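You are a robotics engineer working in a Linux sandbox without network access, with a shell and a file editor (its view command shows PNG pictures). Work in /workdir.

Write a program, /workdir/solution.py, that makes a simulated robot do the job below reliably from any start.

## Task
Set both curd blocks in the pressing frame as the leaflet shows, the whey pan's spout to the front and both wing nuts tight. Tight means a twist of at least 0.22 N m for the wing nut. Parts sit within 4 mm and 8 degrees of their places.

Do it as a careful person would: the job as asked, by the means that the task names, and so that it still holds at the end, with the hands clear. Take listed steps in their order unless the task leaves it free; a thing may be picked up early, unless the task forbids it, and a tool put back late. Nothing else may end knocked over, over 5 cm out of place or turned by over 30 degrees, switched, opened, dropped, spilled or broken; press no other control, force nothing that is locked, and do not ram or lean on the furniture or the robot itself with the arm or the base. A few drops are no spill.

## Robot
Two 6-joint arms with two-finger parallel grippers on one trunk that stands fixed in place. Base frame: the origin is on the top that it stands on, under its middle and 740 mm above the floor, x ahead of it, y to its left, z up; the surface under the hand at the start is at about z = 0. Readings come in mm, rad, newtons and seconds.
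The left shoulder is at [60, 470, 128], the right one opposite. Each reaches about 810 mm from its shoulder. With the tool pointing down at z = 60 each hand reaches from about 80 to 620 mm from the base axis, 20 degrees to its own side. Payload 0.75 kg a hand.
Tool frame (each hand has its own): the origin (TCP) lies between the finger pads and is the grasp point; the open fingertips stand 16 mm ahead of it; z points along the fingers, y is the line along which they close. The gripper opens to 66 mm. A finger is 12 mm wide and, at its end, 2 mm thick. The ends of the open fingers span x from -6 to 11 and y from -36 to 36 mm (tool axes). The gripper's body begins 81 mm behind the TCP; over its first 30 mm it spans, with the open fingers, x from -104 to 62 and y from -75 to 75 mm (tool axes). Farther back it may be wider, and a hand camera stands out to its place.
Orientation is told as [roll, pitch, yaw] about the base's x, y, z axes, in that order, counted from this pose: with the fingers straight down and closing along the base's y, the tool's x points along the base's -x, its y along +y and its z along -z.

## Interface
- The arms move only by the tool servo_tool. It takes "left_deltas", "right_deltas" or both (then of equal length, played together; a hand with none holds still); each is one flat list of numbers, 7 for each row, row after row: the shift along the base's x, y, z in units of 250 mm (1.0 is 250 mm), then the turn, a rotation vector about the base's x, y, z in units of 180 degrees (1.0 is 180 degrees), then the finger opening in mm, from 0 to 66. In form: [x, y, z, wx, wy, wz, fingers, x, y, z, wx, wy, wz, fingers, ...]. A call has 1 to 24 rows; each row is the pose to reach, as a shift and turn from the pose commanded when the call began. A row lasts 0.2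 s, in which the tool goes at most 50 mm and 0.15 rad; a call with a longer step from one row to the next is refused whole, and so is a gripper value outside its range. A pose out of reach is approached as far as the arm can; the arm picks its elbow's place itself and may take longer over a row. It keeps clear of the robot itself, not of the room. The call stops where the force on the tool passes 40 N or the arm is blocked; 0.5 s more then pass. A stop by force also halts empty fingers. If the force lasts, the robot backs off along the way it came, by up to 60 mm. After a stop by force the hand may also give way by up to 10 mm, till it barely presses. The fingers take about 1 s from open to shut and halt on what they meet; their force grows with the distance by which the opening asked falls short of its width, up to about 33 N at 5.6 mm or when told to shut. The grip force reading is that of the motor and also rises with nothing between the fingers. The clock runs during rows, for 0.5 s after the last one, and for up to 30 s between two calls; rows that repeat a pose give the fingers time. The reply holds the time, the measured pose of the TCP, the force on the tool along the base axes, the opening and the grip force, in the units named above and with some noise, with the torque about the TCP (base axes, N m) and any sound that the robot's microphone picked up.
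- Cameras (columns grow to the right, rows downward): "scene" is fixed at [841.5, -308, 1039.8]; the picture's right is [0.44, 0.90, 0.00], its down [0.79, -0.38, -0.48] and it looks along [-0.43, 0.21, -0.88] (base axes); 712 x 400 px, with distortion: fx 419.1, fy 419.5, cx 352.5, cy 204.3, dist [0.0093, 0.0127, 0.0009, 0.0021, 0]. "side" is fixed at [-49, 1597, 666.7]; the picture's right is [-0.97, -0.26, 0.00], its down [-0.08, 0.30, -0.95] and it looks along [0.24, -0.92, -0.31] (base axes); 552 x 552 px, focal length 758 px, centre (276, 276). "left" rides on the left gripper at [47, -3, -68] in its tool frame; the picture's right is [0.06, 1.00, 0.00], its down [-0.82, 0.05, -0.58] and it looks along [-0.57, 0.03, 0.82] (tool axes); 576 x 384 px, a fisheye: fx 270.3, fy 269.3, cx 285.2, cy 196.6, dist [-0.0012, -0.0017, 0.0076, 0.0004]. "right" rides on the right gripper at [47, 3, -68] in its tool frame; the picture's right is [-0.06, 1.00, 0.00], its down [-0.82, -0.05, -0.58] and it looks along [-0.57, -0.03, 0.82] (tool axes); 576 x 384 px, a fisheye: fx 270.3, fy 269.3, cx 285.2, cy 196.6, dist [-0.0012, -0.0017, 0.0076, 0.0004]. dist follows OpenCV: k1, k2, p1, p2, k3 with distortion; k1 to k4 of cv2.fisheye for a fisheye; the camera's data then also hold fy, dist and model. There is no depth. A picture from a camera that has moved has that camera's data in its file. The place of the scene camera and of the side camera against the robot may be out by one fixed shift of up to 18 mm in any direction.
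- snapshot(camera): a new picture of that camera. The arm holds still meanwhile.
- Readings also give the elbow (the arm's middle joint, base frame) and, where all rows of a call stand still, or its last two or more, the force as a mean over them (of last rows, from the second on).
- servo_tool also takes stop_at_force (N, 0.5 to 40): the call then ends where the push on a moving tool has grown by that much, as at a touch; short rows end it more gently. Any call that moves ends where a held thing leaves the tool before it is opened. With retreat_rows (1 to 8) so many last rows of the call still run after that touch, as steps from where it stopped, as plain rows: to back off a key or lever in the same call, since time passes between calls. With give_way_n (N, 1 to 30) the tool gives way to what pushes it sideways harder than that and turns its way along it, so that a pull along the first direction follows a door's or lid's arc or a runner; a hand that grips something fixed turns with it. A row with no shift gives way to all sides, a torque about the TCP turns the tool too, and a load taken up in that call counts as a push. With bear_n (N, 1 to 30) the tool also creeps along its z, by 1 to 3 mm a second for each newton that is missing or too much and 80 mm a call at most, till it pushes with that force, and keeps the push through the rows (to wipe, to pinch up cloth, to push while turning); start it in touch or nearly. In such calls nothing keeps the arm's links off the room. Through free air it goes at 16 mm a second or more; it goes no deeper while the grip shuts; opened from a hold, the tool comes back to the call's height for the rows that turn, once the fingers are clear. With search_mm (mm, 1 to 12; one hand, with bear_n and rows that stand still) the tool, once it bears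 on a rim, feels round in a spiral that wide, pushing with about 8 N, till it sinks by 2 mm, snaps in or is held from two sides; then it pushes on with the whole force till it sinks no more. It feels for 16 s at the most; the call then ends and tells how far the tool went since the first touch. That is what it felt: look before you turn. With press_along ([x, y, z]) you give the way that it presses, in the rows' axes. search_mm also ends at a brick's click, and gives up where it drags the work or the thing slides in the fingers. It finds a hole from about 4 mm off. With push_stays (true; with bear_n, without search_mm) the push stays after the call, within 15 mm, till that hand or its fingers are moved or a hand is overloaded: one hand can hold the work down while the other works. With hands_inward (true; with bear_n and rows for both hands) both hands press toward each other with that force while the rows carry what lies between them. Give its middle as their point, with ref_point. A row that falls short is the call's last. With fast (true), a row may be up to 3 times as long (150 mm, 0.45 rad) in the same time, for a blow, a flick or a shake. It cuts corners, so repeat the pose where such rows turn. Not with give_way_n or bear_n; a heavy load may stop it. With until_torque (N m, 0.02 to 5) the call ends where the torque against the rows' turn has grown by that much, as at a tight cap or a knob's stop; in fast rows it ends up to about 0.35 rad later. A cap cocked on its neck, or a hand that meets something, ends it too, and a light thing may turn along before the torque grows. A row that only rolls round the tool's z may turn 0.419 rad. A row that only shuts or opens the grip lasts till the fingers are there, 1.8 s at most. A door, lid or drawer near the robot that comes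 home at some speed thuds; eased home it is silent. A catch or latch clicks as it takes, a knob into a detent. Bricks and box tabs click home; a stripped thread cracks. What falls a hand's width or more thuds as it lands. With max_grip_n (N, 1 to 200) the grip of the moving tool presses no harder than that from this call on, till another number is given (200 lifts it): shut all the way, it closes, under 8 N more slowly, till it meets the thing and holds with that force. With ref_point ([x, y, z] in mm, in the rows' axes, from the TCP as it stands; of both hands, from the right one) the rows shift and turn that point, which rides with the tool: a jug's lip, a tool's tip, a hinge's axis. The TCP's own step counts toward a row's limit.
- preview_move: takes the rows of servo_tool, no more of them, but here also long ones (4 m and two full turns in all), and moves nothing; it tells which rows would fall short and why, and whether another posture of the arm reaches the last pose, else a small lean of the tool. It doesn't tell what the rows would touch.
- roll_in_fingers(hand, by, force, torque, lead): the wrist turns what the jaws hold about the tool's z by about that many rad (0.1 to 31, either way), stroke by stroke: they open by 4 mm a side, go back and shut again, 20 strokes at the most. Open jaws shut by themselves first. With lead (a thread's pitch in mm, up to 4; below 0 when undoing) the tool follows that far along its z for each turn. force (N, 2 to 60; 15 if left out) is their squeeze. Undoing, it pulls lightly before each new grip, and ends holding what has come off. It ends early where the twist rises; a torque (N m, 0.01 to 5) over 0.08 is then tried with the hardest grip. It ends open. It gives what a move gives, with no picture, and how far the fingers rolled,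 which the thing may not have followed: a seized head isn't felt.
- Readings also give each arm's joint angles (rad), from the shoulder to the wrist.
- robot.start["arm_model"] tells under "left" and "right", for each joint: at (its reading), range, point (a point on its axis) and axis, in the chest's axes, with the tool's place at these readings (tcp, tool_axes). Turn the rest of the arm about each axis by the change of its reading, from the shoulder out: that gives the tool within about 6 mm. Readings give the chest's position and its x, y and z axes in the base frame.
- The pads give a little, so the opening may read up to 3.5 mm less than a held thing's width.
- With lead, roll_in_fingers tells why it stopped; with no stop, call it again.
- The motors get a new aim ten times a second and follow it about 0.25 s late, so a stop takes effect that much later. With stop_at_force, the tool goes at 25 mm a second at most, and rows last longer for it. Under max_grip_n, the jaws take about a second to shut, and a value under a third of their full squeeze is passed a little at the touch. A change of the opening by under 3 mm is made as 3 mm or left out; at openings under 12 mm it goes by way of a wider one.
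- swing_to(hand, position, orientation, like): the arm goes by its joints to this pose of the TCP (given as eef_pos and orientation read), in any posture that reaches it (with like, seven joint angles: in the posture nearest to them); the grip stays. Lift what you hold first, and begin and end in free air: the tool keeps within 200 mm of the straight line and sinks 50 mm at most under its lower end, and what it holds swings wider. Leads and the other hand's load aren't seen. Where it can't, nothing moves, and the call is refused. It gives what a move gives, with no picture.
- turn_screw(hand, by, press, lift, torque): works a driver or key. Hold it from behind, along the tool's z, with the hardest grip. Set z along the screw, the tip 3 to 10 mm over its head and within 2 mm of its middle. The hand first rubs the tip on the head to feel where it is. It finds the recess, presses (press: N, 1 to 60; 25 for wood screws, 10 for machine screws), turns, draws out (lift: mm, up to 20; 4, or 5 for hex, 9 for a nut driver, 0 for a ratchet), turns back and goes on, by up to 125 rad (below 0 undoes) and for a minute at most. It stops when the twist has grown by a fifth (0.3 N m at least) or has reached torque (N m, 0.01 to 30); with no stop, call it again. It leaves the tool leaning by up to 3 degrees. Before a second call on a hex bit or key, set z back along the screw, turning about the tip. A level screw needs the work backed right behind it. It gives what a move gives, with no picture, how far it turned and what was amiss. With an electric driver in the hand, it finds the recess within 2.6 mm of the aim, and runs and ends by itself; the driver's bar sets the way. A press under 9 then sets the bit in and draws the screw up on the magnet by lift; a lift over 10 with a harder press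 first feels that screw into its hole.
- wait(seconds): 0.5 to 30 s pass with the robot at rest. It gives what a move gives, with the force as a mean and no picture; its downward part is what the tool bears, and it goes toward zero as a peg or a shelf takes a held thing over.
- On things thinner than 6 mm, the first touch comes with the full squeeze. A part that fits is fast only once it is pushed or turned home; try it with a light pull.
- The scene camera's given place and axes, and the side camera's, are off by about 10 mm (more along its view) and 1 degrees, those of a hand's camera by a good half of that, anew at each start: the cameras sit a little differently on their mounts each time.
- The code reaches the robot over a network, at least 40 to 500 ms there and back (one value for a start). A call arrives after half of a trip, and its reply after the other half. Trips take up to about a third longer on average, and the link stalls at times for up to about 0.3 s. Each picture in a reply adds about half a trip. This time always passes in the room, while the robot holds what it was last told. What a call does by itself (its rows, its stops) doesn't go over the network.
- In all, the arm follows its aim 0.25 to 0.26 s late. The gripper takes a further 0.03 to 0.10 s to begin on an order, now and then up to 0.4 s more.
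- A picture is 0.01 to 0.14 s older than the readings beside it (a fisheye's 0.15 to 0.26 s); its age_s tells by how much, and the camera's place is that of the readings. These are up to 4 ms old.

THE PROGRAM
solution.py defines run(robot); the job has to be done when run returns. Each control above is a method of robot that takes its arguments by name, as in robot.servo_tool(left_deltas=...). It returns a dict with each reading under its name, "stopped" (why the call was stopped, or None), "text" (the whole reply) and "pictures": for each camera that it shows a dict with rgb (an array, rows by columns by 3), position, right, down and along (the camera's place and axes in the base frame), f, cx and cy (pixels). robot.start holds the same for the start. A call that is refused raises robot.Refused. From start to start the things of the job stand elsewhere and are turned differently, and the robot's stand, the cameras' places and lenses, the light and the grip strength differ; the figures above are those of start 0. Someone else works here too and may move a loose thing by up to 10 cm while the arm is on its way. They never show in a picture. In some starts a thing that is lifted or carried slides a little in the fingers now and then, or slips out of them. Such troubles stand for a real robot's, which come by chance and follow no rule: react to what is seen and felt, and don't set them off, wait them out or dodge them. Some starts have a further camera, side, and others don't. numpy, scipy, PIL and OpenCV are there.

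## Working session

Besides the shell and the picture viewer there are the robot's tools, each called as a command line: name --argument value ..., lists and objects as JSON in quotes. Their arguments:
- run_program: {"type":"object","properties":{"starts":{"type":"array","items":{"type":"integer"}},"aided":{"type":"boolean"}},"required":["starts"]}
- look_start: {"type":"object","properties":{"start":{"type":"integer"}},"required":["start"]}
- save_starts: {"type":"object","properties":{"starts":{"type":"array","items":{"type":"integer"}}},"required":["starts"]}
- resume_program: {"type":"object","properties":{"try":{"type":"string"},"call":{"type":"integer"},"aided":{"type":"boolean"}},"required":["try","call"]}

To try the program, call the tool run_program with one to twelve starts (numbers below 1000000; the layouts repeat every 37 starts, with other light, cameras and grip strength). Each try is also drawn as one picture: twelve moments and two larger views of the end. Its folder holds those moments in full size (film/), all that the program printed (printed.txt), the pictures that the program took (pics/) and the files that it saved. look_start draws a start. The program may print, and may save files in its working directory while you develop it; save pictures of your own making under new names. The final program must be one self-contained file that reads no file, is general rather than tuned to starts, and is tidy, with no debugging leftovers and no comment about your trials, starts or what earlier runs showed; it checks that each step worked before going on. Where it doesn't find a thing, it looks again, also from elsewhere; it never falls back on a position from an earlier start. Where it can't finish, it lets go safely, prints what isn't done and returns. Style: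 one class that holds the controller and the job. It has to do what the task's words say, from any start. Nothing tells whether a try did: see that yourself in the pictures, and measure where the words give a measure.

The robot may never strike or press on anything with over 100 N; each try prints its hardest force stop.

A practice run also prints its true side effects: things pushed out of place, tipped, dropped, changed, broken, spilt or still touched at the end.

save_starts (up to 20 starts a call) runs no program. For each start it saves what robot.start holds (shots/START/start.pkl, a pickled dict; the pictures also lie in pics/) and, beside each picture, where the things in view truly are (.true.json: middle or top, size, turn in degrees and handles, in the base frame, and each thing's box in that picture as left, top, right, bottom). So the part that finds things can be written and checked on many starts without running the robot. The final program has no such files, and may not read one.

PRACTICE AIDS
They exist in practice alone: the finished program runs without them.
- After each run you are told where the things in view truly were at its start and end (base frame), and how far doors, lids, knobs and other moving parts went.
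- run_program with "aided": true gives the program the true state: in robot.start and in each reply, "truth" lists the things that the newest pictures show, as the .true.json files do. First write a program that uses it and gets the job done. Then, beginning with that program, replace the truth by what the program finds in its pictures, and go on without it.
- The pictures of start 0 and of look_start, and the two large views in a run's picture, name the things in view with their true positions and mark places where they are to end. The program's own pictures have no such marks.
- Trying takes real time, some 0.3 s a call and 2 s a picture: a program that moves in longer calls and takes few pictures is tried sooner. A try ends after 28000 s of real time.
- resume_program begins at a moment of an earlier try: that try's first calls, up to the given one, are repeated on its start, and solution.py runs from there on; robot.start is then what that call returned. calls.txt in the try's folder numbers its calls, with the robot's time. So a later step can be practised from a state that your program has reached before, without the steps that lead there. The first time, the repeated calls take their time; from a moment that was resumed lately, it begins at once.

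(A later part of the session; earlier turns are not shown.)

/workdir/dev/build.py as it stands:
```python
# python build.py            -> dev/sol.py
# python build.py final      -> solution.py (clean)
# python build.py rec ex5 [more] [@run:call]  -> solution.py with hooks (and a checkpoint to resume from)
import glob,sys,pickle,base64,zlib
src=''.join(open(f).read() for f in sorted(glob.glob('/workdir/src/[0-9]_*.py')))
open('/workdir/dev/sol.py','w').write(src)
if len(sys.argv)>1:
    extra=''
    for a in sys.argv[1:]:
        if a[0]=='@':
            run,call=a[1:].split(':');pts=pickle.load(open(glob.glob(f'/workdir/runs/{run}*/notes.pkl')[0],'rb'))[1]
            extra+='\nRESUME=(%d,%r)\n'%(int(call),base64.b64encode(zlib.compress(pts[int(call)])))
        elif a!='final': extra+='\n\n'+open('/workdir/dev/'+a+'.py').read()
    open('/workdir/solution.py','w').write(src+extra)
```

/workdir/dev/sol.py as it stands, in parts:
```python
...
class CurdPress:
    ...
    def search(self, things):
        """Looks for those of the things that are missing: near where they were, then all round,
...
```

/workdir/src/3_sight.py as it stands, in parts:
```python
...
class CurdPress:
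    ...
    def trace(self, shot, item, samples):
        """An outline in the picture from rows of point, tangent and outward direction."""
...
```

View /workdir/tmp/t.png

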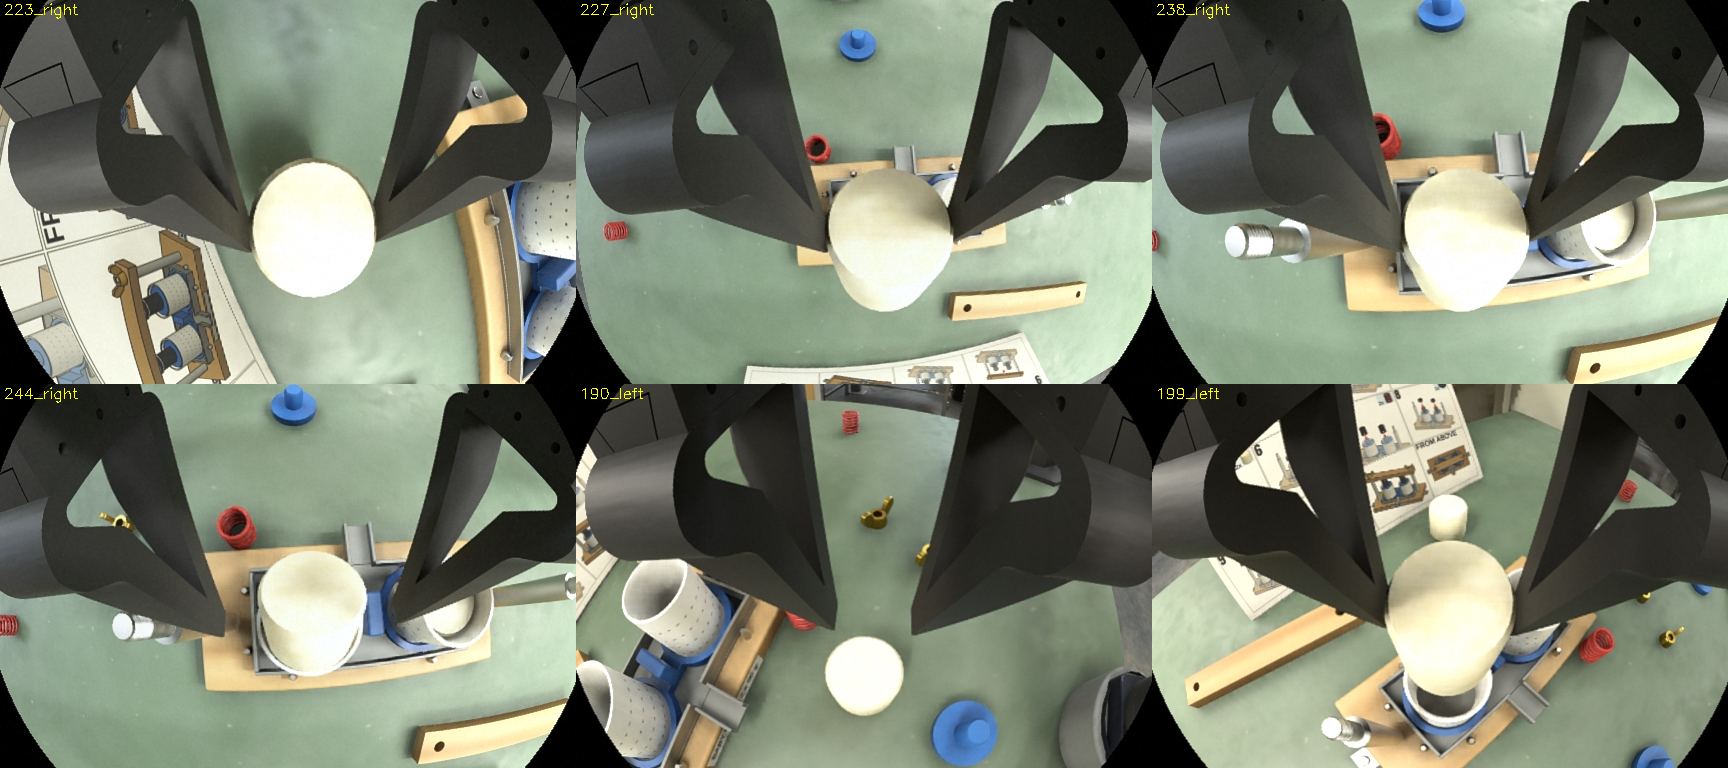

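```bash
cd /workdir; cat src/2_models.py
```

```text
# ---------------------------------------------------------------- the things on the table

SIDES = (-1, 1)
STUD_Y, SHOULDER_Z, BAR_TOP, STUD_TOP = 108.0, 136.5, 154.5, 167.0
RING_Y = 48.0
WING = ((9, 2.5), (18.5, 7), (25, 17.7), (23, 24.5), (15, 25), (8, 13))

# Each part has its origin under its middle, with y along its length. Its outline repeats after
# a turn by period, which is 0 for round parts.
SHAPES = {
    'frame': shape(
        [box((-60, 60), (-135, 135), (0, 20), WOOD, 2)]
        + [tube(radius, zs, SHINY, at=(0, side * STUD_Y)) for side in SIDES
           for radius, zs in ((8, (20, SHOULDER_Z)), (4.9, (SHOULDER_Z, STUD_TOP - 1.5)),
                              (4.2, (STUD_TOP - 1.5, STUD_TOP)))]
        + [tube(3, (20, 29), SHINY, at=(a * x, b * y))
           for x, y in ((46, 60), (24, 94)) for a in SIDES for b in SIDES],
        count=1, period=np.pi),
    'leaflet': shape(
        [box((-93, 96), (-210, 210), (0, 3), WHITE),
         hull([(x, side * 210, z) for side in SIDES
               for x, z in ((-96, 2), (-93, 0), (93, 265), (96, 263))], WHITE),
         hull([(x, side * 130, z) for side in SIDES
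               for x, z in ((-90, 0), (85, 245), (85, 0))], OTHER)],
        distinct=70, count=1, period=2 * np.pi),
    'pan': shape(
        [box((-39, 39), (-87, 87), (0, 4), STEEL), box((39, 41), (-89, 89), (0, 18), STEEL),
         box((-75, -39), (-9, 9), (0, 2), STEEL)]
        + [box(xs, (side * y0, side * y1), (0, top), STEEL) for side in SIDES
           for xs, y0, y1, top in (((-39, 39), 87, 89, 18), ((-41, -39), 9, 89, 18),
                                   ((-75, -41), 9, 11, 11))],
        count=1, period=2 * np.pi),
    'bar': shape(
        [box((-18, 18), (-128, 128), (0, 18), WOOD, 1)]
        + [tube(6, (-0.05, 18.05), OTHER, at=(0, side * STUD_Y)) for side in SIDES],
        count=1, period=np.pi),
    'guide': shape(
        [tube(37, (0, 9), BLUE, 31, (0, side * RING_Y)) for side in SIDES]
        + [box((-12, 12), (-16, 16), (0, 9), BLUE), box((-15, 15), (-5.3, 5.3), (9, 30), BLUE)],
        count=1, period=np.pi),
    'mould': shape([tube(29.5, (0, 66), WHITE, 27), tube(27, (0, 4), WHITE)], count=2, period=0),
    'curd': shape(chamfered(24.5, (0, 46), CREAM, 2), count=2, period=0),
    'follower': shape([tube(25, (0, 12), BLUE)] + chamfered(9.5, (9, 36), BLUE, 1),
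                      count=2, period=0),
    'spring': shape([tube(14, (4, 37.5), RED, 11)], ragged=2.0, count=2, period=0),
    'pad': shape([tube(17, (8, 18), BLACK), tube(10, (0, 8), BLACK)], count=2, period=0),
    'nut': shape(
        [tube(radius, (0, top), BRASS, 5.5) for radius, top in ((9, 13.5), (10, 6.8), (11.1, 1.5))]
        + [hull([(x, side * y, z) for x in (-2.4, 2.4) for y, z in WING], BRASS) for side in SIDES],
        count=2, period=np.pi),
}
TABLE_TOP = ((-40, -650), (780, 650))

# How each part is handled. A grip is a point of the part, the direction along which the fingers
# close, counted from its y, and its width there. Rims are the heights over its place at which the
# part may catch on its way down, with so much play to the side. It is let go at the height drop.
# A nut is threaded with its first two grips only; the others serve to move it to a handier place.
ACROSS = np.pi / 2
HANDLING = {kind: Record(grips=grips, force=force, sag=sag, rims=rims, drop=drop, play=play)
            for kind, grips, force, sag, rims, drop, play in (
    ('pan', [((40, 0, 11), side * ACROSS, 2) for side in SIDES], 200, 0.010, [9], 0, 2),
    ('guide', [((0, 0, 19), 0, 10.6), ((0, 0, 19), ACROSS, 30)], 20, 0.001, [14], 0, 2),
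    ('mould', [((0, 0, 50), 0, 59)], 12, 0.001, [9], 0, 1.5),
    ('curd', [((0, 0, 42), 0, 49)], 4, 0.003, [62], 31, 2.5),
    ('follower', [((0, 0, 29), 0, 19)], 15, 0.001, [16], 1.5, 2),
    ('spring', [((0, 0, 28), 0, 28)], 12, 0.001, [24], 2, 1.5),
    ('pad', [((0, 0, 13), 0, 34)], 12, 0.001, [8], 1, 1),
    ('bar', [((0, 0, 10), ACROSS, 36)], 200, 0.004, [30.5, 19], 1, 1),
    ('nut', [((0, 0, 10), ACROSS + side * np.pi / 8, 18.6) for side in SIDES]
     + [((0, 17, 17), side * ACROSS, 4.8) for side in SIDES]
     + [((0, 0, 18), 0, 49)], 25, 0.001, [3], -1.2, 1.3))}
SKINS = {kind: skin(SHAPES[kind].solids, 8) for kind in HANDLING}
SOLES = {kind: points[points[:, 2] < points[:, 2].min() + 2] * (1, 1, 0)
         for kind, points in SKINS.items()}

# For parts that can topple: the angles about their y at which they then rest, and the height
# and the width at which they are gripped along their y to be stood up again.
TOPPLING = {kind: Record(rests=np.radians(rests), height=height, width=width)
            for kind, rests, height, width in (
    ('mould', [90], 33, 59), ('curd', [90], 23, 49), ('follower', [123], 6, 50),
    ('spring', [90], 20, 28), ('pad', [49, 90, 180], 13, 34), ('nut', [122], 19, 49))}


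def on_table(spots):
    return np.all((spots > TABLE_TOP[0]) & (spots < TABLE_TOP[1]), -1)


def squeezed_curd(opening):
    """A curd block as it looks between fingers that are so far apart."""
    angles = np.arange(32) * np.pi / 16
    oval = np.c_[np.cos(angles), np.sin(angles) * min((opening + 1) / 49, 1)]
    rims = [np.c_[radius * oval, np.full(32, z)]
            for radius, z in ((22.5, 0), (24.5, 2), (24.5, 44), (22.5, 46))]
    return shape([hull(np.vstack(rims), CREAM)], period=0)


def resting(kind, angle):
    """The pose of a part that lies on the table at this angle, its middle over the origin."""
    frame = turn(Y_AXIS, angle) @ shift(*-SHAPES[kind].middle)
    return shift(z=-carry(frame, SHAPES[kind].points)[:, 2].min()) @ frame


def raised(angle):
    """The angle at which a toppled part is put down next: upright, or a quarter turn nearer."""
    return angle - np.sign(angle) * ACROSS if abs(angle) > 1.66 else 0.0


def toppled(frame):
    return lean(frame) > 0.4


def on_its_side(frame):
    return np.sin(lean(frame)) > 0.4


# ---------------------------------------------------------------- the robot

SHOULDERS = {'left': (60, 470, 128), 'right': (60, -470, 128)}
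JOINT_SIGNS = {'left': (-1, 1, 1, -1, 1, -1), 'right': (1, 1, 1, 1, 1, 1)}
LINKS = ((0, 0, 0), (0, 0, 0), (59.55, 0, 300), (0, 0, 300), (0, 0, 0), (0, 0, 0))
JOINT_AXES = (Z_AXIS, Y_AXIS, Y_AXIS, Z_AXIS, Y_AXIS, Z_AXIS)
WRIST_TO_TOOL = 199.8
JOINT_RANGE = np.array([(-2.6, 2.6), (-1.7, 1.2), (0.42, 3.0), (-1.3, 1.3), (0.35, 2.16),
                        (-3.0, 3.0)])
DOWNWARD = turn(Y_AXIS, np.pi)
FULL_OPENING = 66.0
FIXTURES = shape([tube(40, (0, 80), OTHER, at=(20, 0)), tube(22, (80, 900), OTHER, at=(20, 0))]
                 + [tube(radius, (0, top), OTHER, at=SHOULDERS[side][:2]) for side in SHOULDERS
                    for radius, top in ((100, 12), (65, 170))])
# The robot refuses to bring a hand nearer than this to the foot of its arm.
NO_GO = {side: tube(115, (0, 88), OTHER, at=SHOULDERS[side][:2]) for side in SHOULDERS}

# The fingers, with y counted outward from the gripping face, and the rest of the hand.
FINGER_SECTIONS = ((16, -1, 9.2, 0, 1.5), (-30, -16.6, 18.2, 4, 20.7), (-50, -25, 26, 5, 30))
FINGERS = {side: shape(
    [hull([(x, side * y, z) for z, x0, x1, y0, y1 in FINGER_SECTIONS
           for x in (x0, x1) for y in (y0, y1)], OTHER),
     box((-26, 28), (side * 1, side * 32), (-76, -44), OTHER, 4)]) for side in SIDES}
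FINGER_EDGES = (((-0.8, -0.2, 15.6), (9.2, 0, 16), 1, 8),
                ((-0.8, -0.2, 15.6), (-16.6, 3.96, -30), -1, 24),
                ((9.2, 0.28, 16), (15.5, 14.6, -16.2), 1, 18))
PALM = shape([box(*spans, OTHER) for spans in (
    ((-112, -55), (-27, 27), (-145, -98)), ((-55, -30), (-20, 20), (-142, -120)),
    ((-30, 30), (-20, 20), (-145, -75)), ((-24, 24), (-77, 77), (-103, -74)),
    ((30, 70), (-14, 14), (-102, -70)), ((-36, 36), (-36, 36), (-236, -145)))])
FINGER_SKINS = {side: skin(FINGERS[side].solids, 7) for side in SIDES}
PALM_SKIN = skin(PALM.solids, 14)
LIMB = shape([box((-28, 28), (-32, 32), (-300, 0), OTHER)])
FOREARM_SKIN = skin(LIMB.solids, 28)
PAD_MIDDLE = np.array([3.5, 0, 10])
LONGEST_REACH = 596.0

# A joint turns only once its motor's aim leads it by its sag, plus or minus its friction. These
# are the first guesses of both, the doubt about them, and the scatter from move to move.
LEADS = np.array([(0, 3), (-19, 16), (-6, 7), (0, 1.7), (0, 3.8), (0, 2)]) * 1e-3
LEAD_DOUBT = np.array([(0.5, 1.2), (7, 5), (3, 2), (0.5, 0.7), (1.5, 1.5), (0.5, 0.7)]) * 1e-3
LEAD_SCATTER = np.array([2, 3, 4, 2.5, 4, 3]) * 1e-3


def finger_points(opening):
    return np.vstack([FINGER_SKINS[side] + (0, side * opening / 2, 0) for side in SIDES])


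def ways_to_hold(kind, holds, spare=15):
    """Poses of the tool in the part's axes, leaning about the line along which it closes."""
    grips, own = [], obstacles([(SHAPES[kind], np.eye(4))])
    for number, (point, angle, width) in enumerate(holds):
        opening = min(width + spare, FULL_OPENING)
        hand = np.vstack([PALM_SKIN, finger_points(opening)])
        for tilt in np.radians(np.arange(-48, 49, 8)):
            tool = (shift(*point) @ turn(Z_AXIS, angle) @ turn(Y_AXIS, tilt) @ DOWNWARD
                    @ shift(*-PAD_MIDDLE))
            for rise in range(5):
                if clearance(carry(shift(z=rise) @ tool, hand), own, 2) > 0.9:
                    grips.append(Record(tool=shift(z=rise) @ tool, width=width, opening=opening,
                                        axial=not tilt and number < 2, give=5 * (kind == 'curd'),
                                        cost=0.6 * abs(tilt) + 1.2 * tilt ** 2 + 0.1 * number))
                    break
    return sorted(grips, key=lambda grip: grip.cost)


def ways_to_right(kind):
    """Poses of the tool in the axes of a toppled part, from all round its y."""
    width, point = TOPPLING[kind].width, shift(z=TOPPLING[kind].height)
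    return [Record(tool=point @ turn(Y_AXIS, tilt) @ DOWNWARD @ shift(*-PAD_MIDDLE - back * Z_AXIS),
                   width=width, opening=min(width + 15, FULL_OPENING), cost=0.1 * back,
                   give=5 * (kind == 'curd'))
            for back in (0, 2, 5) for tilt in np.radians(np.arange(-180, 180, 9))]


GRIPS = {kind: ways_to_hold(kind, HANDLING[kind].grips) for kind in HANDLING}
DRAGGING_GRIPS = ways_to_hold('bar', [((0, side * y, 16), ACROSS, 36)
                                      for y in (80, 118) for side in SIDES], spare=8)
RIGHTING_GRIPS = {kind: ways_to_right(kind) for kind in TOPPLING}


def chain(side, joints):
    """The frame of each link, and last that of the tool."""
    frames = [pose(SHOULDERS[side])]
    for link, axis, angle in zip(LINKS, JOINT_AXES, joints):
        frames.append(frames[-1] @ pose(link) @ turn(axis, angle))
    return frames[1:] + [frames[-1] @ shift(z=WRIST_TO_TOOL)]


def joint_twists(frames):
    """What a turn of each joint does to the tool, as columns (motion at the origin, turn)."""
    axes = np.array([frame[:3, :3] @ axis for frame, axis in zip(frames, JOINT_AXES)])
    return np.c_[np.cross([frame[:3, 3] for frame in frames[:6]], axes), axes].T


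def solve_joints(side, tool):
    """The joint angles for a pose of the tool, with the arm stretched if it is out of reach."""
    wrist = tool[:3, 3] - WRIST_TO_TOOL * tool[:3, 2] - SHOULDERS[side]
    upper, fore = np.hypot(LINKS[2][0], LINKS[2][2]), LINKS[3][2]
    kink, waist = np.arctan2(LINKS[2][0], LINKS[2][2]), np.arctan2(wrist[1], wrist[0])
    bend = np.arccos(np.clip((wrist @ wrist - upper ** 2 - fore ** 2) / (2 * upper * fore), -1, 1))
    pitch = (np.arctan2(np.hypot(wrist[0], wrist[1]), wrist[2])
             - np.arctan2(fore * np.sin(bend), upper + fore * np.cos(bend)))
    rest = (turn(Z_AXIS, waist) @ turn(Y_AXIS, pitch + bend)).T @ tool
    return np.array([waist, pitch - kink, bend + kink, np.arctan2(rest[1, 2], rest[0, 2]),
                     lean(rest), np.arctan2(rest[2, 1], -rest[2, 0])])


def joint_loads(side, joints):
    """For each joint the factors on its sag and on its friction in this posture."""
    reach = np.linalg.norm(chain(side, joints)[4][:2, 3] - SHOULDERS[side][:2])
    factors = np.ones((6, 2))
    factors[1] = (reach - 60) / 340, (reach + 120) / 520
    return factors


def reachable(side, frame, grip=np.eye(4)):
    """The frame, leaning outward if the arm cannot otherwise have its tool at this grip on it."""
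    for _ in range(6):
        tool = frame @ grip
        wrist = tool[:3, 3] - WRIST_TO_TOOL * tool[:3, 2] - SHOULDERS[side]
        angle = max((np.linalg.norm(wrist) - LONGEST_REACH) / WRIST_TO_TOOL,
                    solve_joints(side, tool)[4] - 2.08)
        if angle < 0.001:
            break
        frame = nudged(frame, np.r_[0, 0, 0, unit(np.cross(tool[:3, 2], wrist)) * min(angle, 0.3)])
    return frame


def nearest_posture(side, frame, grip=np.eye(4)):
    joints = solve_joints(side, reachable(side, frame, grip) @ grip)
    return np.clip(joints, JOINT_RANGE[:, 0] + 0.05, JOINT_RANGE[:, 1] - 0.05)


def within_range(joints, margin=0.0):
    return bool(np.all((joints > JOINT_RANGE[:, 0] + margin)
                       & (joints < JOINT_RANGE[:, 1] - margin)))


# ---------------------------------------------------------------- pictures

# Material and weight, then mean and spread of log brightness, log red/green and log blue/green,
# all counted from the colour of the table.
COLOURS = (
    (TABLE, .65, (-.1, 0, 0), (.2, .026, .03)),
    (TABLE, .25, (.12, .03, .03), (.15, .028, .03)),
    (TABLE, .1, (-.6, -.02, -.03), (.3, .035, .045)),
    (WOOD, .2, (-.6, .33, -.35), (.28, .04, .07)),
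    (WOOD, .45, (.14, .29, -.2), (.2, .035, .05)),
    (WOOD, .35, (.3, .23, -.13), (.15, .055, .045)),
    (STEEL, .25, (-.6, .09, .08), (.35, .035, .04)),
    (STEEL, .75, (.08, .1, .115), (.22, .025, .027)),
    (BLUE, .6, (-.38, -.39, .62), (.3, .09, .07)),
    (BLUE, .4, (-.07, -.23, .5), (.22, .09, .08)),
    (WHITE, .2, (-.35, .11, .08), (.3, .028, .035)),
    (WHITE, .8, (.3, .11, .1), (.19, .028, .035)),
    (CREAM, .45, (.2, .14, -.04), (.25, .028, .04)),
    (CREAM, .55, (.56, .11, .11), (.14, .03, .065)),
    (RED, .7, (-.6, .97, .04), (.25, .12, .06)),
    (RED, .3, (-.45, .7, .06), (.2, .17, .06)),
    (BLACK, .4, (-1.1, .11, .12), (.35, .045, .05)),
    (BLACK, .6, (-.4, .12, .14), (.24, .026, .028)),
    (BRASS, .5, (-.97, .28, -.99), (.33, .07, .22)),
    (BRASS, .5, (-.24, .23, -.53), (.3, .065, .2)),
    (SHINY, 1, (-.35, .1, .05), (.55, .07, .1)),
)
ANY_COLOUR = 3.0
IMAGE_CIRCLE = 281
CELL = 4


def project(lens, points):
    """The fisheye's pixels for points in the camera's axes."""
    radial = np.hypot(points[..., 0], points[..., 1]) + 1e-9
    angle = np.arctan2(radial, points[..., 2])
    square = np.minimum(angle ** 2, 2.0)
    scale = angle * (1 + square * np.polyval(lens['dist'][3::-1], square)) / radial
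    return points[..., :2] * scale[..., None] * (lens['f'], lens['fy']) + (lens['cx'], lens['cy'])


def pixel_rays(lens, pixels):
    focal = np.array([lens['f'], lens['fy']])
    plane = (pixels - (lens['cx'], lens['cy'])) / focal
    for _ in range(3):
        angle = np.linalg.norm(plane, axis=-1, keepdims=True) + 1e-9
        rays = np.concatenate([plane * np.sin(angle) / angle, np.cos(angle)], -1)
        plane = plane + (pixels - project(lens, rays)) / focal
    return rays


def camera_frame(picture):
    left, _, right = np.linalg.svd(np.array([picture[k] for k in ('right', 'down', 'along')]).T)
    return pose(picture['position'], left @ right)


def colour_features(rgb):
    logs = np.log(cv2.GaussianBlur(rgb.astype(np.float32), (0, 0), 0.7) + 4)
    return np.dstack([logs.mean(2), logs[..., 0] - logs[..., 1], logs[..., 2] - logs[..., 1]])


def likelihoods(features):
    """For each material how likely each pixel's colour is."""
    result = np.zeros((OTHER + 1,) + features.shape[:2], np.float32)
    planes = np.ascontiguousarray(np.moveaxis(features, 2, 0), np.float32)
    for material, weight, mean, spread in COLOURS:
        square = sum(np.square((plane - m) / s) for plane, m, s in zip(planes, mean, spread))
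        result[material] += float(weight / np.prod(spread)) / np.square(np.square(1 + square / 5))
    result[OTHER] = ANY_COLOUR
    return result


def contrast(shot, first, second, pixels):
    """From 1 where the pixels show the first material to -1 where they show the second."""
    column, row = np.rint(np.moveaxis(pixels, -1, 0)).astype(int)
    height, width = shot.image.shape[:2]
    row, column = np.clip(row, 0, height - 1), np.clip(column, 0, width - 1)
    first, second = shot.likely[first, row, column], shot.likely[second, row, column]
    return (first - second) / (first + second + ANY_COLOUR)


def in_view(shot, pixels):
    """Which pixels lie in the picture and are not covered by the fingers."""
    column, row = (np.moveaxis(pixels, -1, 0) // CELL).astype(int)
    height, width = shot.open.shape
    return shot.open[np.clip(row, 0, height - 1), np.clip(column, 0, width - 1)]


def sharp_edges(shot, pixels, normals, by_hue):
    """How far along each normal the nearest steep change of colour lies, to a part of a pixel.
    Where by_hue is set, changes between shades of grey do not count."""
    steps = np.arange(-3.5, 3.6, 0.5)
    where = (pixels[:, None] + normals[:, None] * steps[:, None]).astype(np.float32)
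    colours = cv2.remap(shot.image, where, None, cv2.INTER_LINEAR, borderMode=cv2.BORDER_REPLICATE)
    change = colours[:, 11] - colours[:, 3]
    change = unit(change - np.outer(change @ shot.grey * by_hue, shot.grey))
    slope = ((colours[:, 2:] - colours[:, :-2]) * change[:, None]).sum(2)
    peak = slope[:, 3:10].argmax(1) + 3
    window = peak[:, None] + np.arange(-3, 4)
    slope = np.take_along_axis(slope, window, 1)
    weight = np.maximum(slope - 0.5 * slope[:, 3:4], 0) + 1e-6
    return (weight * steps[window + 1]).sum(1) / weight.sum(1)


def match_edges(shot, outline, reach):
    """Seeks, along each normal of the outline, the step from its inner to its outer material."""
    steps = np.arange(-reach - 3, reach + 4)
    where = outline.pixels[:, None] + outline.normals[:, None] * steps[:, None]
    sign = contrast(shot, outline.inner[:, None], outline.outer[:, None], where)
    band = sign[:, :-2] + sign[:, 1:-1] + sign[:, 2:]
    score, steps = (band[:, :-4] - band[:, 4:]) / 6, steps[3:-3]
    best = (score * np.exp(-0.25 * (steps / reach) ** 2)).argmax(1)
    outline.score = score[np.arange(len(best)), best]
    rough = outline.pixels + outline.normals * steps[best, None]
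    pair = np.sort([outline.inner, outline.outer], 0)
    by_hue = (pair[0] < STEEL) & (pair[1] == STEEL) | (pair[0] == BLUE) & (pair[1] == WHITE)
    fine = sharp_edges(shot, rough, outline.normals, by_hue)
    outline.found = rough + outline.normals * fine[:, None]
```

```bash
cd /workdir/dev; cat tr.sh ev.sh; cat rec.py; cat look.py; python build.py rec ex5; cat ex18.py
```

```text
#!/bin/bash
# tr.sh run_start from to [width]
awk -v a=$2 -v b=$3 '{n=$1+0} n>=a&&n<=b' /workdir/runs/${1/_/_start}/trace.txt | sed 's/stops so far: [^/]*//; s/  */ /g; s/\[ /[/g; s/ \]/]/g' | grep -v 'TEXT *$' | cut -c1-${4:-150}
#!/bin/bash
# ev.sh run_start : events from each drop to the next checkpoint
awk '/DROP/{on=1} /CHECKPOINT/{if(on)print $1,"OK";on=0} on' /workdir/runs/${1/_/_start}/trace.txt | grep -v "look\|glide\|fingers\|roll q6\|PUT\|shows curd\|heard: thud$" | sed 's/stops so far: [^/]*//; s/  */ /g; s/\[ /[/g; s/ \]/]/g; s/\(-\?[0-9]\+\)\.[0-9]*\( \|\]\)/\1\2/g; s/; the commanded.*//' | grep -v 'TEXT *$\|torque grew' | cut -c1-${2:-100}
import pickle, traceback
class Recorder:
    def __init__(s,robot): s.r=robot;s.start=robot.start;s.Refused=robot.Refused;s.log=[('start',{},robot.start)]
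    def __getattr__(s,name):
        def call(**kw):
            rep=getattr(s.r,name)(**kw);s.log.append((name,kw,rep));return rep
        return call
    def save(s):
        for n,kw,rep in s.log:
            for c,p in list(rep.get('pictures',{}).items()):
                if 'rgb' in p: rep['pictures'][c]={**p,'rgb':cv2.imencode('.png',p['rgb'])[1]}
        pickle.dump(s.log,open('log.pkl','wb'))
# python look.py run n1 n2 ... [s=scale] [crop=x0,y0,x1,y1] : draws the fits of these looks
from viz import *
import sys,glob
opt=dict(a.split('=') for a in sys.argv[2:] if '=' in a);sc=float(opt.get('s',1));ims=[]
for a in [a for a in sys.argv[1:] if '=' not in a]:
    if '_' in a:
        run='/workdir/runs/'+a.replace('_','_start');log=pickle.load(open(run+'/log.pkl','rb'));notes,pts=pickle.load(open(run+'/notes.pkl','rb'));first=max(pts)-(len(log)-1);continue
    n=int(a)
    while log[n-first][0]!='snapshot': n-=1
    name,kw,rep=log[n-first];im=unpack(rep)['pictures'][kw['camera']]['rgb']
    if sc!=1: im=cv2.resize(im,None,fx=sc,fy=sc,interpolation=cv2.INTER_CUBIC)
    if n in notes and 'raw' not in opt:
        for kind,sup,px,found,nor,score in notes[n]['out']:
            for u,w,d in zip(px,score,((px-found)*nor).sum(1)): cv2.circle(im,tuple(int(x) for x in((u+.5)*sc-.5)*8),6,(255,0,0) if w<.25 else (0,255,0) if abs(d)<1 else (255,0,255),-1,cv2.LINE_AA,3)
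    im=np.ascontiguousarray(im[::-1,::-1])
    if 'crop' in opt: x0,y0,x1,y1=(int(int(v)*sc) for v in opt['crop'].split(','));im=np.ascontiguousarray(im[y0:y1,x0:x1])
    cv2.putText(im,str(n),(5,18),0,.6,(255,255,0),2);ims.append(im)
save('look',tile(ims,int(opt.get('cols',2 if len(ims)>1 else 1))))
# tips chosen parts over on a free place before they are installed, as a test of the recoveries
class Dev(Dev):
    def install(s,kind,*a,**k):
        if not hasattr(s,'tipped'): s.tipped=set();s.rng=np.random.default_rng(int(abs(s.pose_of(s.frame)[:2,3]).sum()*1e3)%99991)
        if kind in ('nut','follower') and kind not in s.tipped:
            s.tipped.add(kind)
            thing=[t for t in s.things if t.kind==kind][int(s.rng.integers(2))]
            for stop in itertools.islice(s.free_seats(thing),int(s.rng.integers(4)),12):
                plan=s.plan_move(thing,s.pose_of(thing),stop)
                if not plan: continue
                try:
                    if not s.take(plan): break
                    arm=plan.arm;grip=inverse(s.local_pose(thing));around=s.surroundings(thing);done=False
                    for tilt,hz in itertools.product((1.5,1.25,1.0),(70,95,120,150)):
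                      for yaw in s.rng.permutation(24)*np.pi/12:
                       for spin in np.arange(0,2*np.pi-.01,thing.shape.period or np.pi/4):
                        fr=shift(*stop.place[:2,3],hz)@turn(Z_AXIS,yaw)@turn(Y_AXIS,tilt)@turn(Z_AXIS,spin)
                        tool=fr@grip
                        if not done and s.strain(arm,tool)<4 and s.room(arm.side,solve_joints(arm.side,tool),60,around,12)>=12 and s.go(arm,tool,hold=2):
                            done=True
                    if done:
                        for h in (90,70,50,35,20,0):
                            t2=shift(z=-h)@s.pose_of(arm)
                            if s.strain(arm,t2)<4 and s.pose_of(thing)[2,3]-h>30 and s.room(arm.side,solve_joints(arm.side,t2),60,around,6)>=6: s.glide(arm,t2,8,hold=2);break
                        say(s.n(),'DROP',kind,s.pose_of(thing)[:3,3],'lean %.0f'%np.degrees(lean(s.pose_of(thing))))
                        s.lose(thing);s.unload(arm,FULL_OPENING);s.lift(arm,APPROACH);s.discover(s.look(arm))
                    else: say(s.n(),'no tip pose');s.put_aside(arm)
                except Slipped:
                    s.lose(thing);s.unload(arm,FULL_OPENING);s.lift(arm,APPROACH)
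                break
        s.k+=1
        return CurdPress.install(s,kind,*a,**k) if kind not in('nut','follower') else (CurdPress.install(s,kind,*a,**k),s.checkpoint(kind))[0]
```

run_program --starts '[114,117,119]'

```text
start 114: the program ran to its end; ended at 1354 s after 724 calls; force stops 0; side effects: none; picture: runs/055_start114/film.png
truly, at the start (base frame, mm): whey pan middle [296.0, 330.0, 9.0], turned -88.0 degrees; mould guide middle [420.0, 353.0, 15.0], turned -96.0 degrees; baby mould middle [577.0, -303.0, 33.0], turned -125.0 degrees; curd block middle [534.0, -45.0, 23.0], turned -97.0 degrees; mould follower middle [143.0, 17.0, 18.0], turned 113.0 degrees; press spring middle [292.0, -40.0, 20.0], turned -175.0 degrees; spring pad middle [67.0, 299.0, 9.0], turned -68.0 degrees; baby mould middle [343.0, -185.0, 33.0], turned 179.0 degrees; curd block middle [449.0, -275.0, 23.0], turned -110.0 degrees; mould follower middle [173.0, -307.0, 18.0], turned 145.0 degrees; press spring middle [381.0, -384.0, 20.0], turned 165.0 degrees; spring pad middle [355.0, 585.0, 9.0], turned -72.0 degrees; pressing bar middle [527.0, 242.0, 9.0], turned -99.0 degrees; wing nut middle [204.0, -138.0, 13.0], turned -117.0 degrees; wing nut middle [269.0, -171.0, 13.0], turned -114.0 degrees
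truly, at the end (base frame, mm): whey pan middle [354.0, 60.0, 29.0], turned -90.0 degrees; mould guide middle [370.0, 59.0, 39.0], turned -90.0 degrees; baby mould middle [370.0, 107.0, 57.0], turned -109.0 degrees; curd block middle [372.0, 12.0, 51.0], turned -169.0 degrees; mould follower middle [370.0, 107.0, 92.0], turned 146.0 degrees; press spring middle [370.0, 108.0, 106.0], turned -40.0 degrees; spring pad middle [370.0, 12.0, 127.0], turned 83.0 degrees; baby mould middle [370.0, 11.0, 57.0], turned -56.0 degrees; curd block middle [369.0, 108.0, 51.0], turned -34.0 degrees; mould follower middle [370.0, 11.0, 92.0], turned -3.0 degrees; press spring middle [370.0, 12.0, 106.0], turned 77.0 degrees; pressing bar middle [371.0, 60.0, 146.0], turned -90.0 degrees; wing nut middle [370.0, -48.0, 167.0], turned -30.0 degrees; wing nut middle [370.0, 168.0, 167.0], turned 99.0 degrees
calls 724 cpu 72 15 2

start 117: the program ran to its end; ended at 1394 s after 732 calls; force stops 0; side effects: none; picture: runs/055_start117/film.png
truly, at the start (base frame, mm): whey pan middle [263.0, 233.0, 9.0], turned -103.0 degrees; mould guide middle [492.0, -102.0, 15.0], turned 63.0 degrees; baby mould middle [343.0, -263.0, 33.0], turned 11.0 degrees; curd block middle [452.0, -251.0, 23.0], turned -64.0 degrees; mould follower middle [560.0, -339.0, 18.0], turned 105.0 degrees; press spring middle [223.0, -127.0, 20.0], turned 146.0 degrees; spring pad middle [264.0, 79.0, 9.0], turned 82.0 degrees; baby mould middle [428.0, -447.0, 33.0], turned -87.0 degrees; curd block middle [451.0, -346.0, 23.0], turned 161.0 degrees; mould follower middle [245.0, -432.0, 18.0], turned -161.0 degrees; press spring middle [669.0, -325.0, 20.0], turned 118.0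 degrees; spring pad middle [530.0, 241.0, 9.0], turned 95.0 degrees; pressing bar middle [361.0, 435.0, 9.0], turned -1.0 degrees; wing nut middle [161.0, -134.0, 13.0], turned -128.0 degrees; wing nut middle [143.0, -302.0, 13.0], turned -70.0 degrees
truly, at the end (base frame, mm): whey pan middle [353.0, -40.0, 29.0], turned -90.0 degrees; mould guide middle [370.0, -40.0, 39.0], turned 90.0 degrees; baby mould middle [370.0, -87.0, 57.0], turned 27.0 degrees; curd block middle [369.0, 7.0, 51.0], turned -34.0 degrees; mould follower middle [371.0, 9.0, 92.0], turned 151.0 degrees; press spring middle [370.0, 9.0, 106.0], turned 143.0 degrees; spring pad middle [370.0, 9.0, 127.0], turned 82.0 degrees; baby mould middle [370.0, 8.0, 57.0], turned -27.0 degrees; curd block middle [370.0, -86.0, 51.0], turned -170.0 degrees; mould follower middle [369.0, -86.0, 92.0], turned -131.0 degrees; press spring middle [369.0, -86.0, 106.0], turned 91.0 degrees; spring pad middle [370.0, -86.0, 127.0], turned 95.0 degrees; pressing bar middle [370.0, -40.0, 146.0], turned 90.0 degrees; wing nut middle [370.0, 68.0, 167.0], turned 92.0 degrees; wing nut middle [370.0, -148.0, 167.0], turned 8.0 degrees
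calls 732 cpu 68 15 2

start 119: the program ran to its end; ended at 1665 s after 857 calls; force stops 0; side effects: none; picture: runs/055_start119/film.png
truly, at the start (base frame, mm): whey pan middle [212.0, 287.0, 9.0], turned -52.0 degrees; mould guide middle [420.0, 349.0, 15.0], turned -97.0 degrees; baby mould middle [468.0, 6.0, 33.0], turned -178.0 degrees; curd block middle [427.0, -181.0, 23.0], turned -62.0 degrees; mould follower middle [163.0, -102.0, 18.0], turned -3.0 degrees; press spring middle [116.0, -326.0, 20.0], turned 48.0 degrees; spring pad middle [200.0, 451.0, 9.0], turned -32.0 degrees; baby mould middle [372.0, -374.0, 33.0], turned 115.0 degrees; curd block middle [419.0, -282.0, 23.0], turned 93.0 degrees; mould follower middle [663.0, -254.0, 18.0], turned 36.0 degrees; press spring middle [277.0, -67.0, 20.0], turned -154.0 degrees; spring pad middle [392.0, 532.0, 9.0], turned -75.0 degrees; pressing bar middle [540.0, 337.0, 9.0], turned 90.0 degrees; wing nut middle [326.0, -173.0, 13.0], turned 150.0 degrees; wing nut middle [356.0, -256.0, 13.0], turned -81.0 degrees
truly, at the end (base frame, mm): whey pan middle [353.0, 60.0, 29.0], turned -90.0 degrees; mould guide middle [370.0, 60.0, 39.0], turned -90.0 degrees; baby mould middle [370.0, 107.0, 57.0], turned -87.0 degrees; curd block middle [370.0, 12.0, 51.0], turned -40.0 degrees; mould follower middle [370.0, 107.0, 92.0], turned 116.0 degrees; press spring middle [371.0, 12.0, 106.0], turned -100.0 degrees; spring pad middle [370.0, 13.0, 127.0], turned 42.0 degrees; baby mould middle [369.0, 12.0, 57.0], turned -77.0 degrees; curd block middle [370.0, 109.0, 51.0], turned 166.0 degrees; mould follower middle [370.0, 12.0, 92.0], turned 18.0 degrees; press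 spring middle [371.0, 107.0, 106.0], turned -169.0 degrees; spring pad middle [371.0, 108.0, 127.0], turned -134.0 degrees; pressing bar middle [370.0, 60.0, 146.0], turned 90.0 degrees; wing nut middle [370.0, -48.0, 167.0], turned -167.0 degrees; wing nut middle [370.0, 168.0, 167.0], turned 99.0 degrees
calls 857 cpu 107 15 2
```

```bash
cd /workdir; ls runs | awk -F_ '{print $1}' | uniq -c | tr '\n' ' '; cat > dev/t77.py <<'E'
import glob,re,numpy as np
for f in sorted(glob.glob('/workdir/runs/0[3-5]*/trace.txt')):
    last=None;kind=None
    for l in open(f):
        if ' TAKE ' in l: last=None;tk=l.split()[2:6]
        m=re.search(r'(\d+) look \w (?:ERR \[.*?\] )?(\w+) sup ([\d.]+) rel \[(.*?)\] lean ([\d.]+).* inhand \[(.*?)\] \[(.*?)\]',l)
        if m:
            v=np.array((m[6]+' '+m[7]).split(),float);sup=float(m[3]);rel=np.array(m[4].split(),float)
            if last is not None and m[2] in('curd','mould','follower','spring','pad','nut','guide'):
                d=v-last
                if abs(d[4])>9 or np.linalg.norm(d[:3])>7 or (sup<0.5 and m[2]=='curd'): print(f.split('/')[3],m[1],m[2],'sup',sup,'z %.0f'%rel[2],np.round(d).astype(int),' '.join(tk[1:]))
            last=v
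E
python dev/t77.py | cut -c1-130 | tail -70
```

```text
      1 002       1 004       1 005       1 006       2 007       1 008       1 009       1 010       1 011       7 012       1 013       2 014       1 015       1 016       3 017       1 018      12 019       1 020       1 021      12 022      12 023       1 024       1 025       1 026       1 027       1 028       1 029      12 030      12 031       1 032       1 033       1 034      12 035       1 036       1 037      12 038      12 039       3 040       4 041       6 042       6 043      12 044       2 045      10 046       6 047       4 048      10 049       1 050       1 051      12 052       1 053      12 054       3 055 031_start69 347 pad sup 0.98 z 26 [ 1  0  4 -1 13  0] left tilt 32
035_start46 305 pad sup 0.78 z 17 [ 2  0  5  0 13  0] left tilt 32
038_start63 419 pad sup 0.46 z 5 [ -5  -2   7   0 -10   0] left tilt 40
040_start64 341 pad sup 0.91 z 13 [ 1  0  5 -1 11  0] left tilt 32
043_start89 59 guide sup 0.98 z 80 [ -2   0 -10   0  -2   0] left tilt 0
046_start17 99 guide sup 0.86 z 168 [  0   0 -10   0   0   0] left tilt 0
046_start3 372 curd sup 0.67 z 163 [-3  0 -8  0 -4  0] right tilt 32
049_start17 115 guide sup 0.97 z 170 [ 1  0 -7  0  1  0] left tilt 0
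049_start35 336 follower sup 0.68 z 5 [-3  0  0 -1  9  0] right tilt 24
053_start6 647 pad sup 0.81 z 6 [-3  0  4  0 -9  0] left tilt 32
```

```bash
cd /workdir; for s in 114 117 119; do echo == $s; grep -v "look\|glide\|fingers\|roll q6\|PUT\|shows curd\|CHECKPOINT\|TAKE" runs/055_start$s/trace.txt | sed 's/stops so far: [^/]*//' | grep -v 'TEXT *$\|torque grew' | cut -c1-140; done; cat dev/rp.py; cat dev/viz.py
```

```text
== 114
11 refound nut [ 200.2 -133.    -0. ] -> [401.8 -66.3   0. ] lean 0
17 refound nut [404.9 -67.2  -0. ] -> [ 523.6 -548.7   -0. ] lean 0
22 refound nut [ 523.1 -553.6   -0. ] -> [ 207.1 -135.9   -0. ] lean 0
28 frame [373.8  59.7] -0
36 TEXT stopped in row 7 (left hand): the held thing left the tool; the commanded pose is now the measured one
36 LOST pan [319.1 328.3  32.8]
42 refound pan [302.  327.8   0. ] -> [318.6 328.9   0. ] lean 0
552 tight right gap 0.4
698 tight left gap -0.4
719 tight right gap -0.4
== 117
26 refound bar [368.  435.5   0. ] -> [366.9 435.    0. ] lean 0
28 frame [379.8 -39.5] 1
412 TEXT stopped in row 9 (right hand): the held thing left the tool; the commanded pose is now the measured one
412 LOST nut [ 170.3 -132.7   29.9]
416 refound nut [ 170.3 -132.8    0. ] -> [ 165.5 -137.5   -0. ] lean 0
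539 tight right gap 0.1
706 tight left gap -0.1
727 TEXT stopped in row 2 (right hand): the held thing left the tool; the commanded pose is now the measured one
728 tight right gap -0.2
== 119
11 refound nut [ 357. -255.   -0.] -> [406.6 -68.3   0. ] lean 0
13 refound nut [406.  -66.5  -0. ] -> [ 357.2 -256.1   -0. ] lean 0
13 refound nut [421.  -66.9   0. ] -> [ 326.5 -172.5   -0. ] lean 0
28 frame [369.9  60.9] 0
116 TEXT stopped in row 9 (right hand): the held thing left the tool; the commanded pose is now the measured one
116 LOST mould [ 375.5 -374.9   31.3]
120 refound mould [ 375.5 -374.9    0. ] -> [ 365.1 -368.     0. ] lean 0
207 refound curd [ 427.9 -180.6    0. ] -> [ 483.  -212.6   -0. ] lean 0
207 take failed curd
209 refound curd [ 483.  -212.6   -0. ] -> [ 498.1 -221.7   -0. ] lean 0
209 take failed curd
323 TEXT stopped in row 8 (right hand): the held thing left the tool; the commanded pose is now the measured one
323 LOST spring [ 117.  -325.3   32.5]
327 refound spring [ 116.9 -325.4    0. ] -> [ 131.3 -279.2   14. ] lean 90
373 LOST spring [138.2 -60.1  -0.4]
374 not seated spring
549 TEXT stopped in row 9 (right hand): the held thing left the tool; the commanded pose is now the measured one
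549 LOST nut [ 357.3 -256.3   29.7]
553 refound nut [ 357.3 -256.3    0. ] -> [ 353.4 -258.6   -0. ] lean 0
678 tight right gap 0.1
835 tight left gap -0.4
853 tight right gap -0.4
# tolerant replay of a recorded run from one of its checkpoints
from viz import *
import glob,sys
class Stop(Exception): pass
class Player:
    class Refused(Exception): pass
    def __init__(s,log,i,stop): s.log,s.i,s.stop=log,i,stop;s.last=next(r for n,k,r in log[i::-1] if n!='snapshot');s.c=None
    def snapshot(s,camera):
        while s.log[s.i+1][0]!='snapshot': s.i+=1;s.last=s.log[s.i][2];s.c.take_readings(s.last)
        s.i+=1
        if s.i>s.stop: raise Stop
        return unpack(s.log[s.i][2])
    def move(s,**k):
        if s.i+1>s.stop: raise Stop
        if s.log[s.i+1][0]!='snapshot': s.i+=1;s.last=s.log[s.i][2]
        return s.last
    servo_tool=swing_to=move
def points(run): return pickle.load(open('/workdir/runs/'+run.replace('_','_start')+'/notes.pkl','rb'))[1]
def restore(run,call,stop=10**6,cls=CurdPress):
    d=run.replace('_','_start');log=readlog(d);pts=points(run)
    c=cls.__new__(cls);c.__dict__.update(pickle.loads(pts[call]));c.robot=Player(log,call,stop);c.robot.c=c
    for t in c.things: t.shape=SHAPES[t.kind]
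    return c
def trace(run): return open('/workdir/runs/'+run.replace('_','_start')+'/trace.txt').read().split('\n')
def marks(run,kind): return [int(l.split()[0]) for l in trace(run) if l.endswith('CHECKPOINT '+kind)]
def seat_args(c,kind):
    I=c.installed;k=sum(t.kind==kind for t in I);of=lambda n:[t for t in I if t.kind==n]
    if kind=='pan': return c.frame,shift(z=20)
    if kind=='guide': return I[0],shift(z=4)
    if kind=='mould': return I[1],shift(y=(RING_Y,-RING_Y)[k])
    if kind=='curd': return of('mould')[k],shift(z=4)
    if kind=='follower': return of('mould')[k],shift(z=50)
    if kind=='spring': return of('follower')[k],shift(z=12)
    if kind=='pad': return of('spring')[k],shift(z=32)
    if kind=='bar': return c.frame,shift(z=SHOULDER_Z)
    return c.frame,shift(0,SIDES[k]*STUD_Y,STUD_TOP-3)
from sol import *
import pickle,time
np.set_printoptions(precision=2,suppress=True,linewidth=190)
KIND={'whey pan':'pan','mould guide':'guide','baby mould':'mould','curd block':'curd','mould follower':'follower','press spring':'spring','spring pad':'pad','pressing bar':'bar','wing nut':'nut','leaflet':'leaflet'}
def save(n,im): cv2.imwrite('/workdir/tmp/'+n+'.png',np.ascontiguousarray(im[:,:,::-1]) if im.ndim==3 else im)
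def tile(ims,cols):
    ims=list(ims)
    while len(ims)%cols: ims.append(ims[0]*0)
    return np.vstack([np.hstack(ims[r:r+cols]) for r in range(0,len(ims),cols)])
PAL=np.array([(0,110,0),(220,160,80),(130,130,130),(0,0,255),(255,255,255),(255,255,120),(255,0,0),(60,0,60),(255,120,0),(0,0,0),(0,0,0)],np.float32)
def classes(shot): return np.clip(np.einsum('khw,kc->hwc',shot.likely/shot.likely.sum(0),PAL),0,255).astype(np.uint8)
def draw(c,shot,outlines=None,sc=1,base=None,flip=True):
    im=(shot.lens['rgb'] if base is None else base).copy()
    m=cv2.resize(shot.open.astype(np.uint8),im.shape[1::-1],interpolation=cv2.INTER_NEAREST);im[(m==0),0]=np.minimum(im[m==0,0].astype(int)+35,255)
    if sc!=1: im=cv2.resize(im,None,fx=sc,fy=sc,interpolation=cv2.INTER_CUBIC)
    outlines=list(shot.seen.values()) if outlines is None else outlines;T=[]
    for o in outlines:
        if o.item.kind!='arm' and o.item.base is None: continue
        px=c.linearise(shot,o)[0];miss=((px-o.found)*o.normals).sum(1)
        for u,w,d in zip(px,o.score,miss): cv2.circle(im,tuple(int(x) for x in((u+.5)*sc-.5)*8),7,(255,0,0) if w<.25 else (0,255,0) if abs(d)<1 else (255,0,255),-1,cv2.LINE_AA,3)
        T.append((px.mean(0)*sc,'%s %.2f'%(o.item.kind[:2],o.support)))
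    H,W=im.shape[:2]
    if flip: im=np.ascontiguousarray(im[::-1,::-1])
    for u,t in T: cv2.putText(im,t,(int(W-u[0])+10,int(H-u[1])-10) if flip else (int(u[0]),int(u[1])),0,.4,(255,255,0),1)
    return im
def errors(c,truth):
    out=[]
    for t in c.known():
        T=c.pose_of(t);m=carry(T,t.shape.middle);tr=[np.array(x['centre']) for x in truth if KIND.get(x['name'])==t.kind]
        e=min((m-x for x in tr),key=np.linalg.norm) if tr else m
        out.append('%s(%.0f,%.0f)'%(t.kind[:3],e[0],e[1]))
    return ' '.join(out)
def readlog(run):
    log=pickle.load(open(f'/workdir/runs/{run}/log.pkl','rb'))
    return log
def unpack(rep):
    rep=dict(rep)
    if rep.get('pictures'): rep['pictures']={c:({**p,'rgb':cv2.imdecode(p['rgb'],1)} if 'rgb' in p and p['rgb'].ndim<3 else p) for c,p in rep['pictures'].items()}
    return rep
class Fake:
    class Refused(Exception): pass
    def __init__(s,start): s.start=start
    def snapshot(s,camera): return s.rep
def true_pose(t):
    k=KIND[t['name']];T=shift(*t['centre'][:2],t['foot_top_z'][0])@turn(Z_AXIS,np.radians(t['yaw']+90))
    return k,T@shift(17) if k=='pan' else T
SURV=['011_start1']+['012_start%d'%i for i in(2,3,6,7,8,9,10)]
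```

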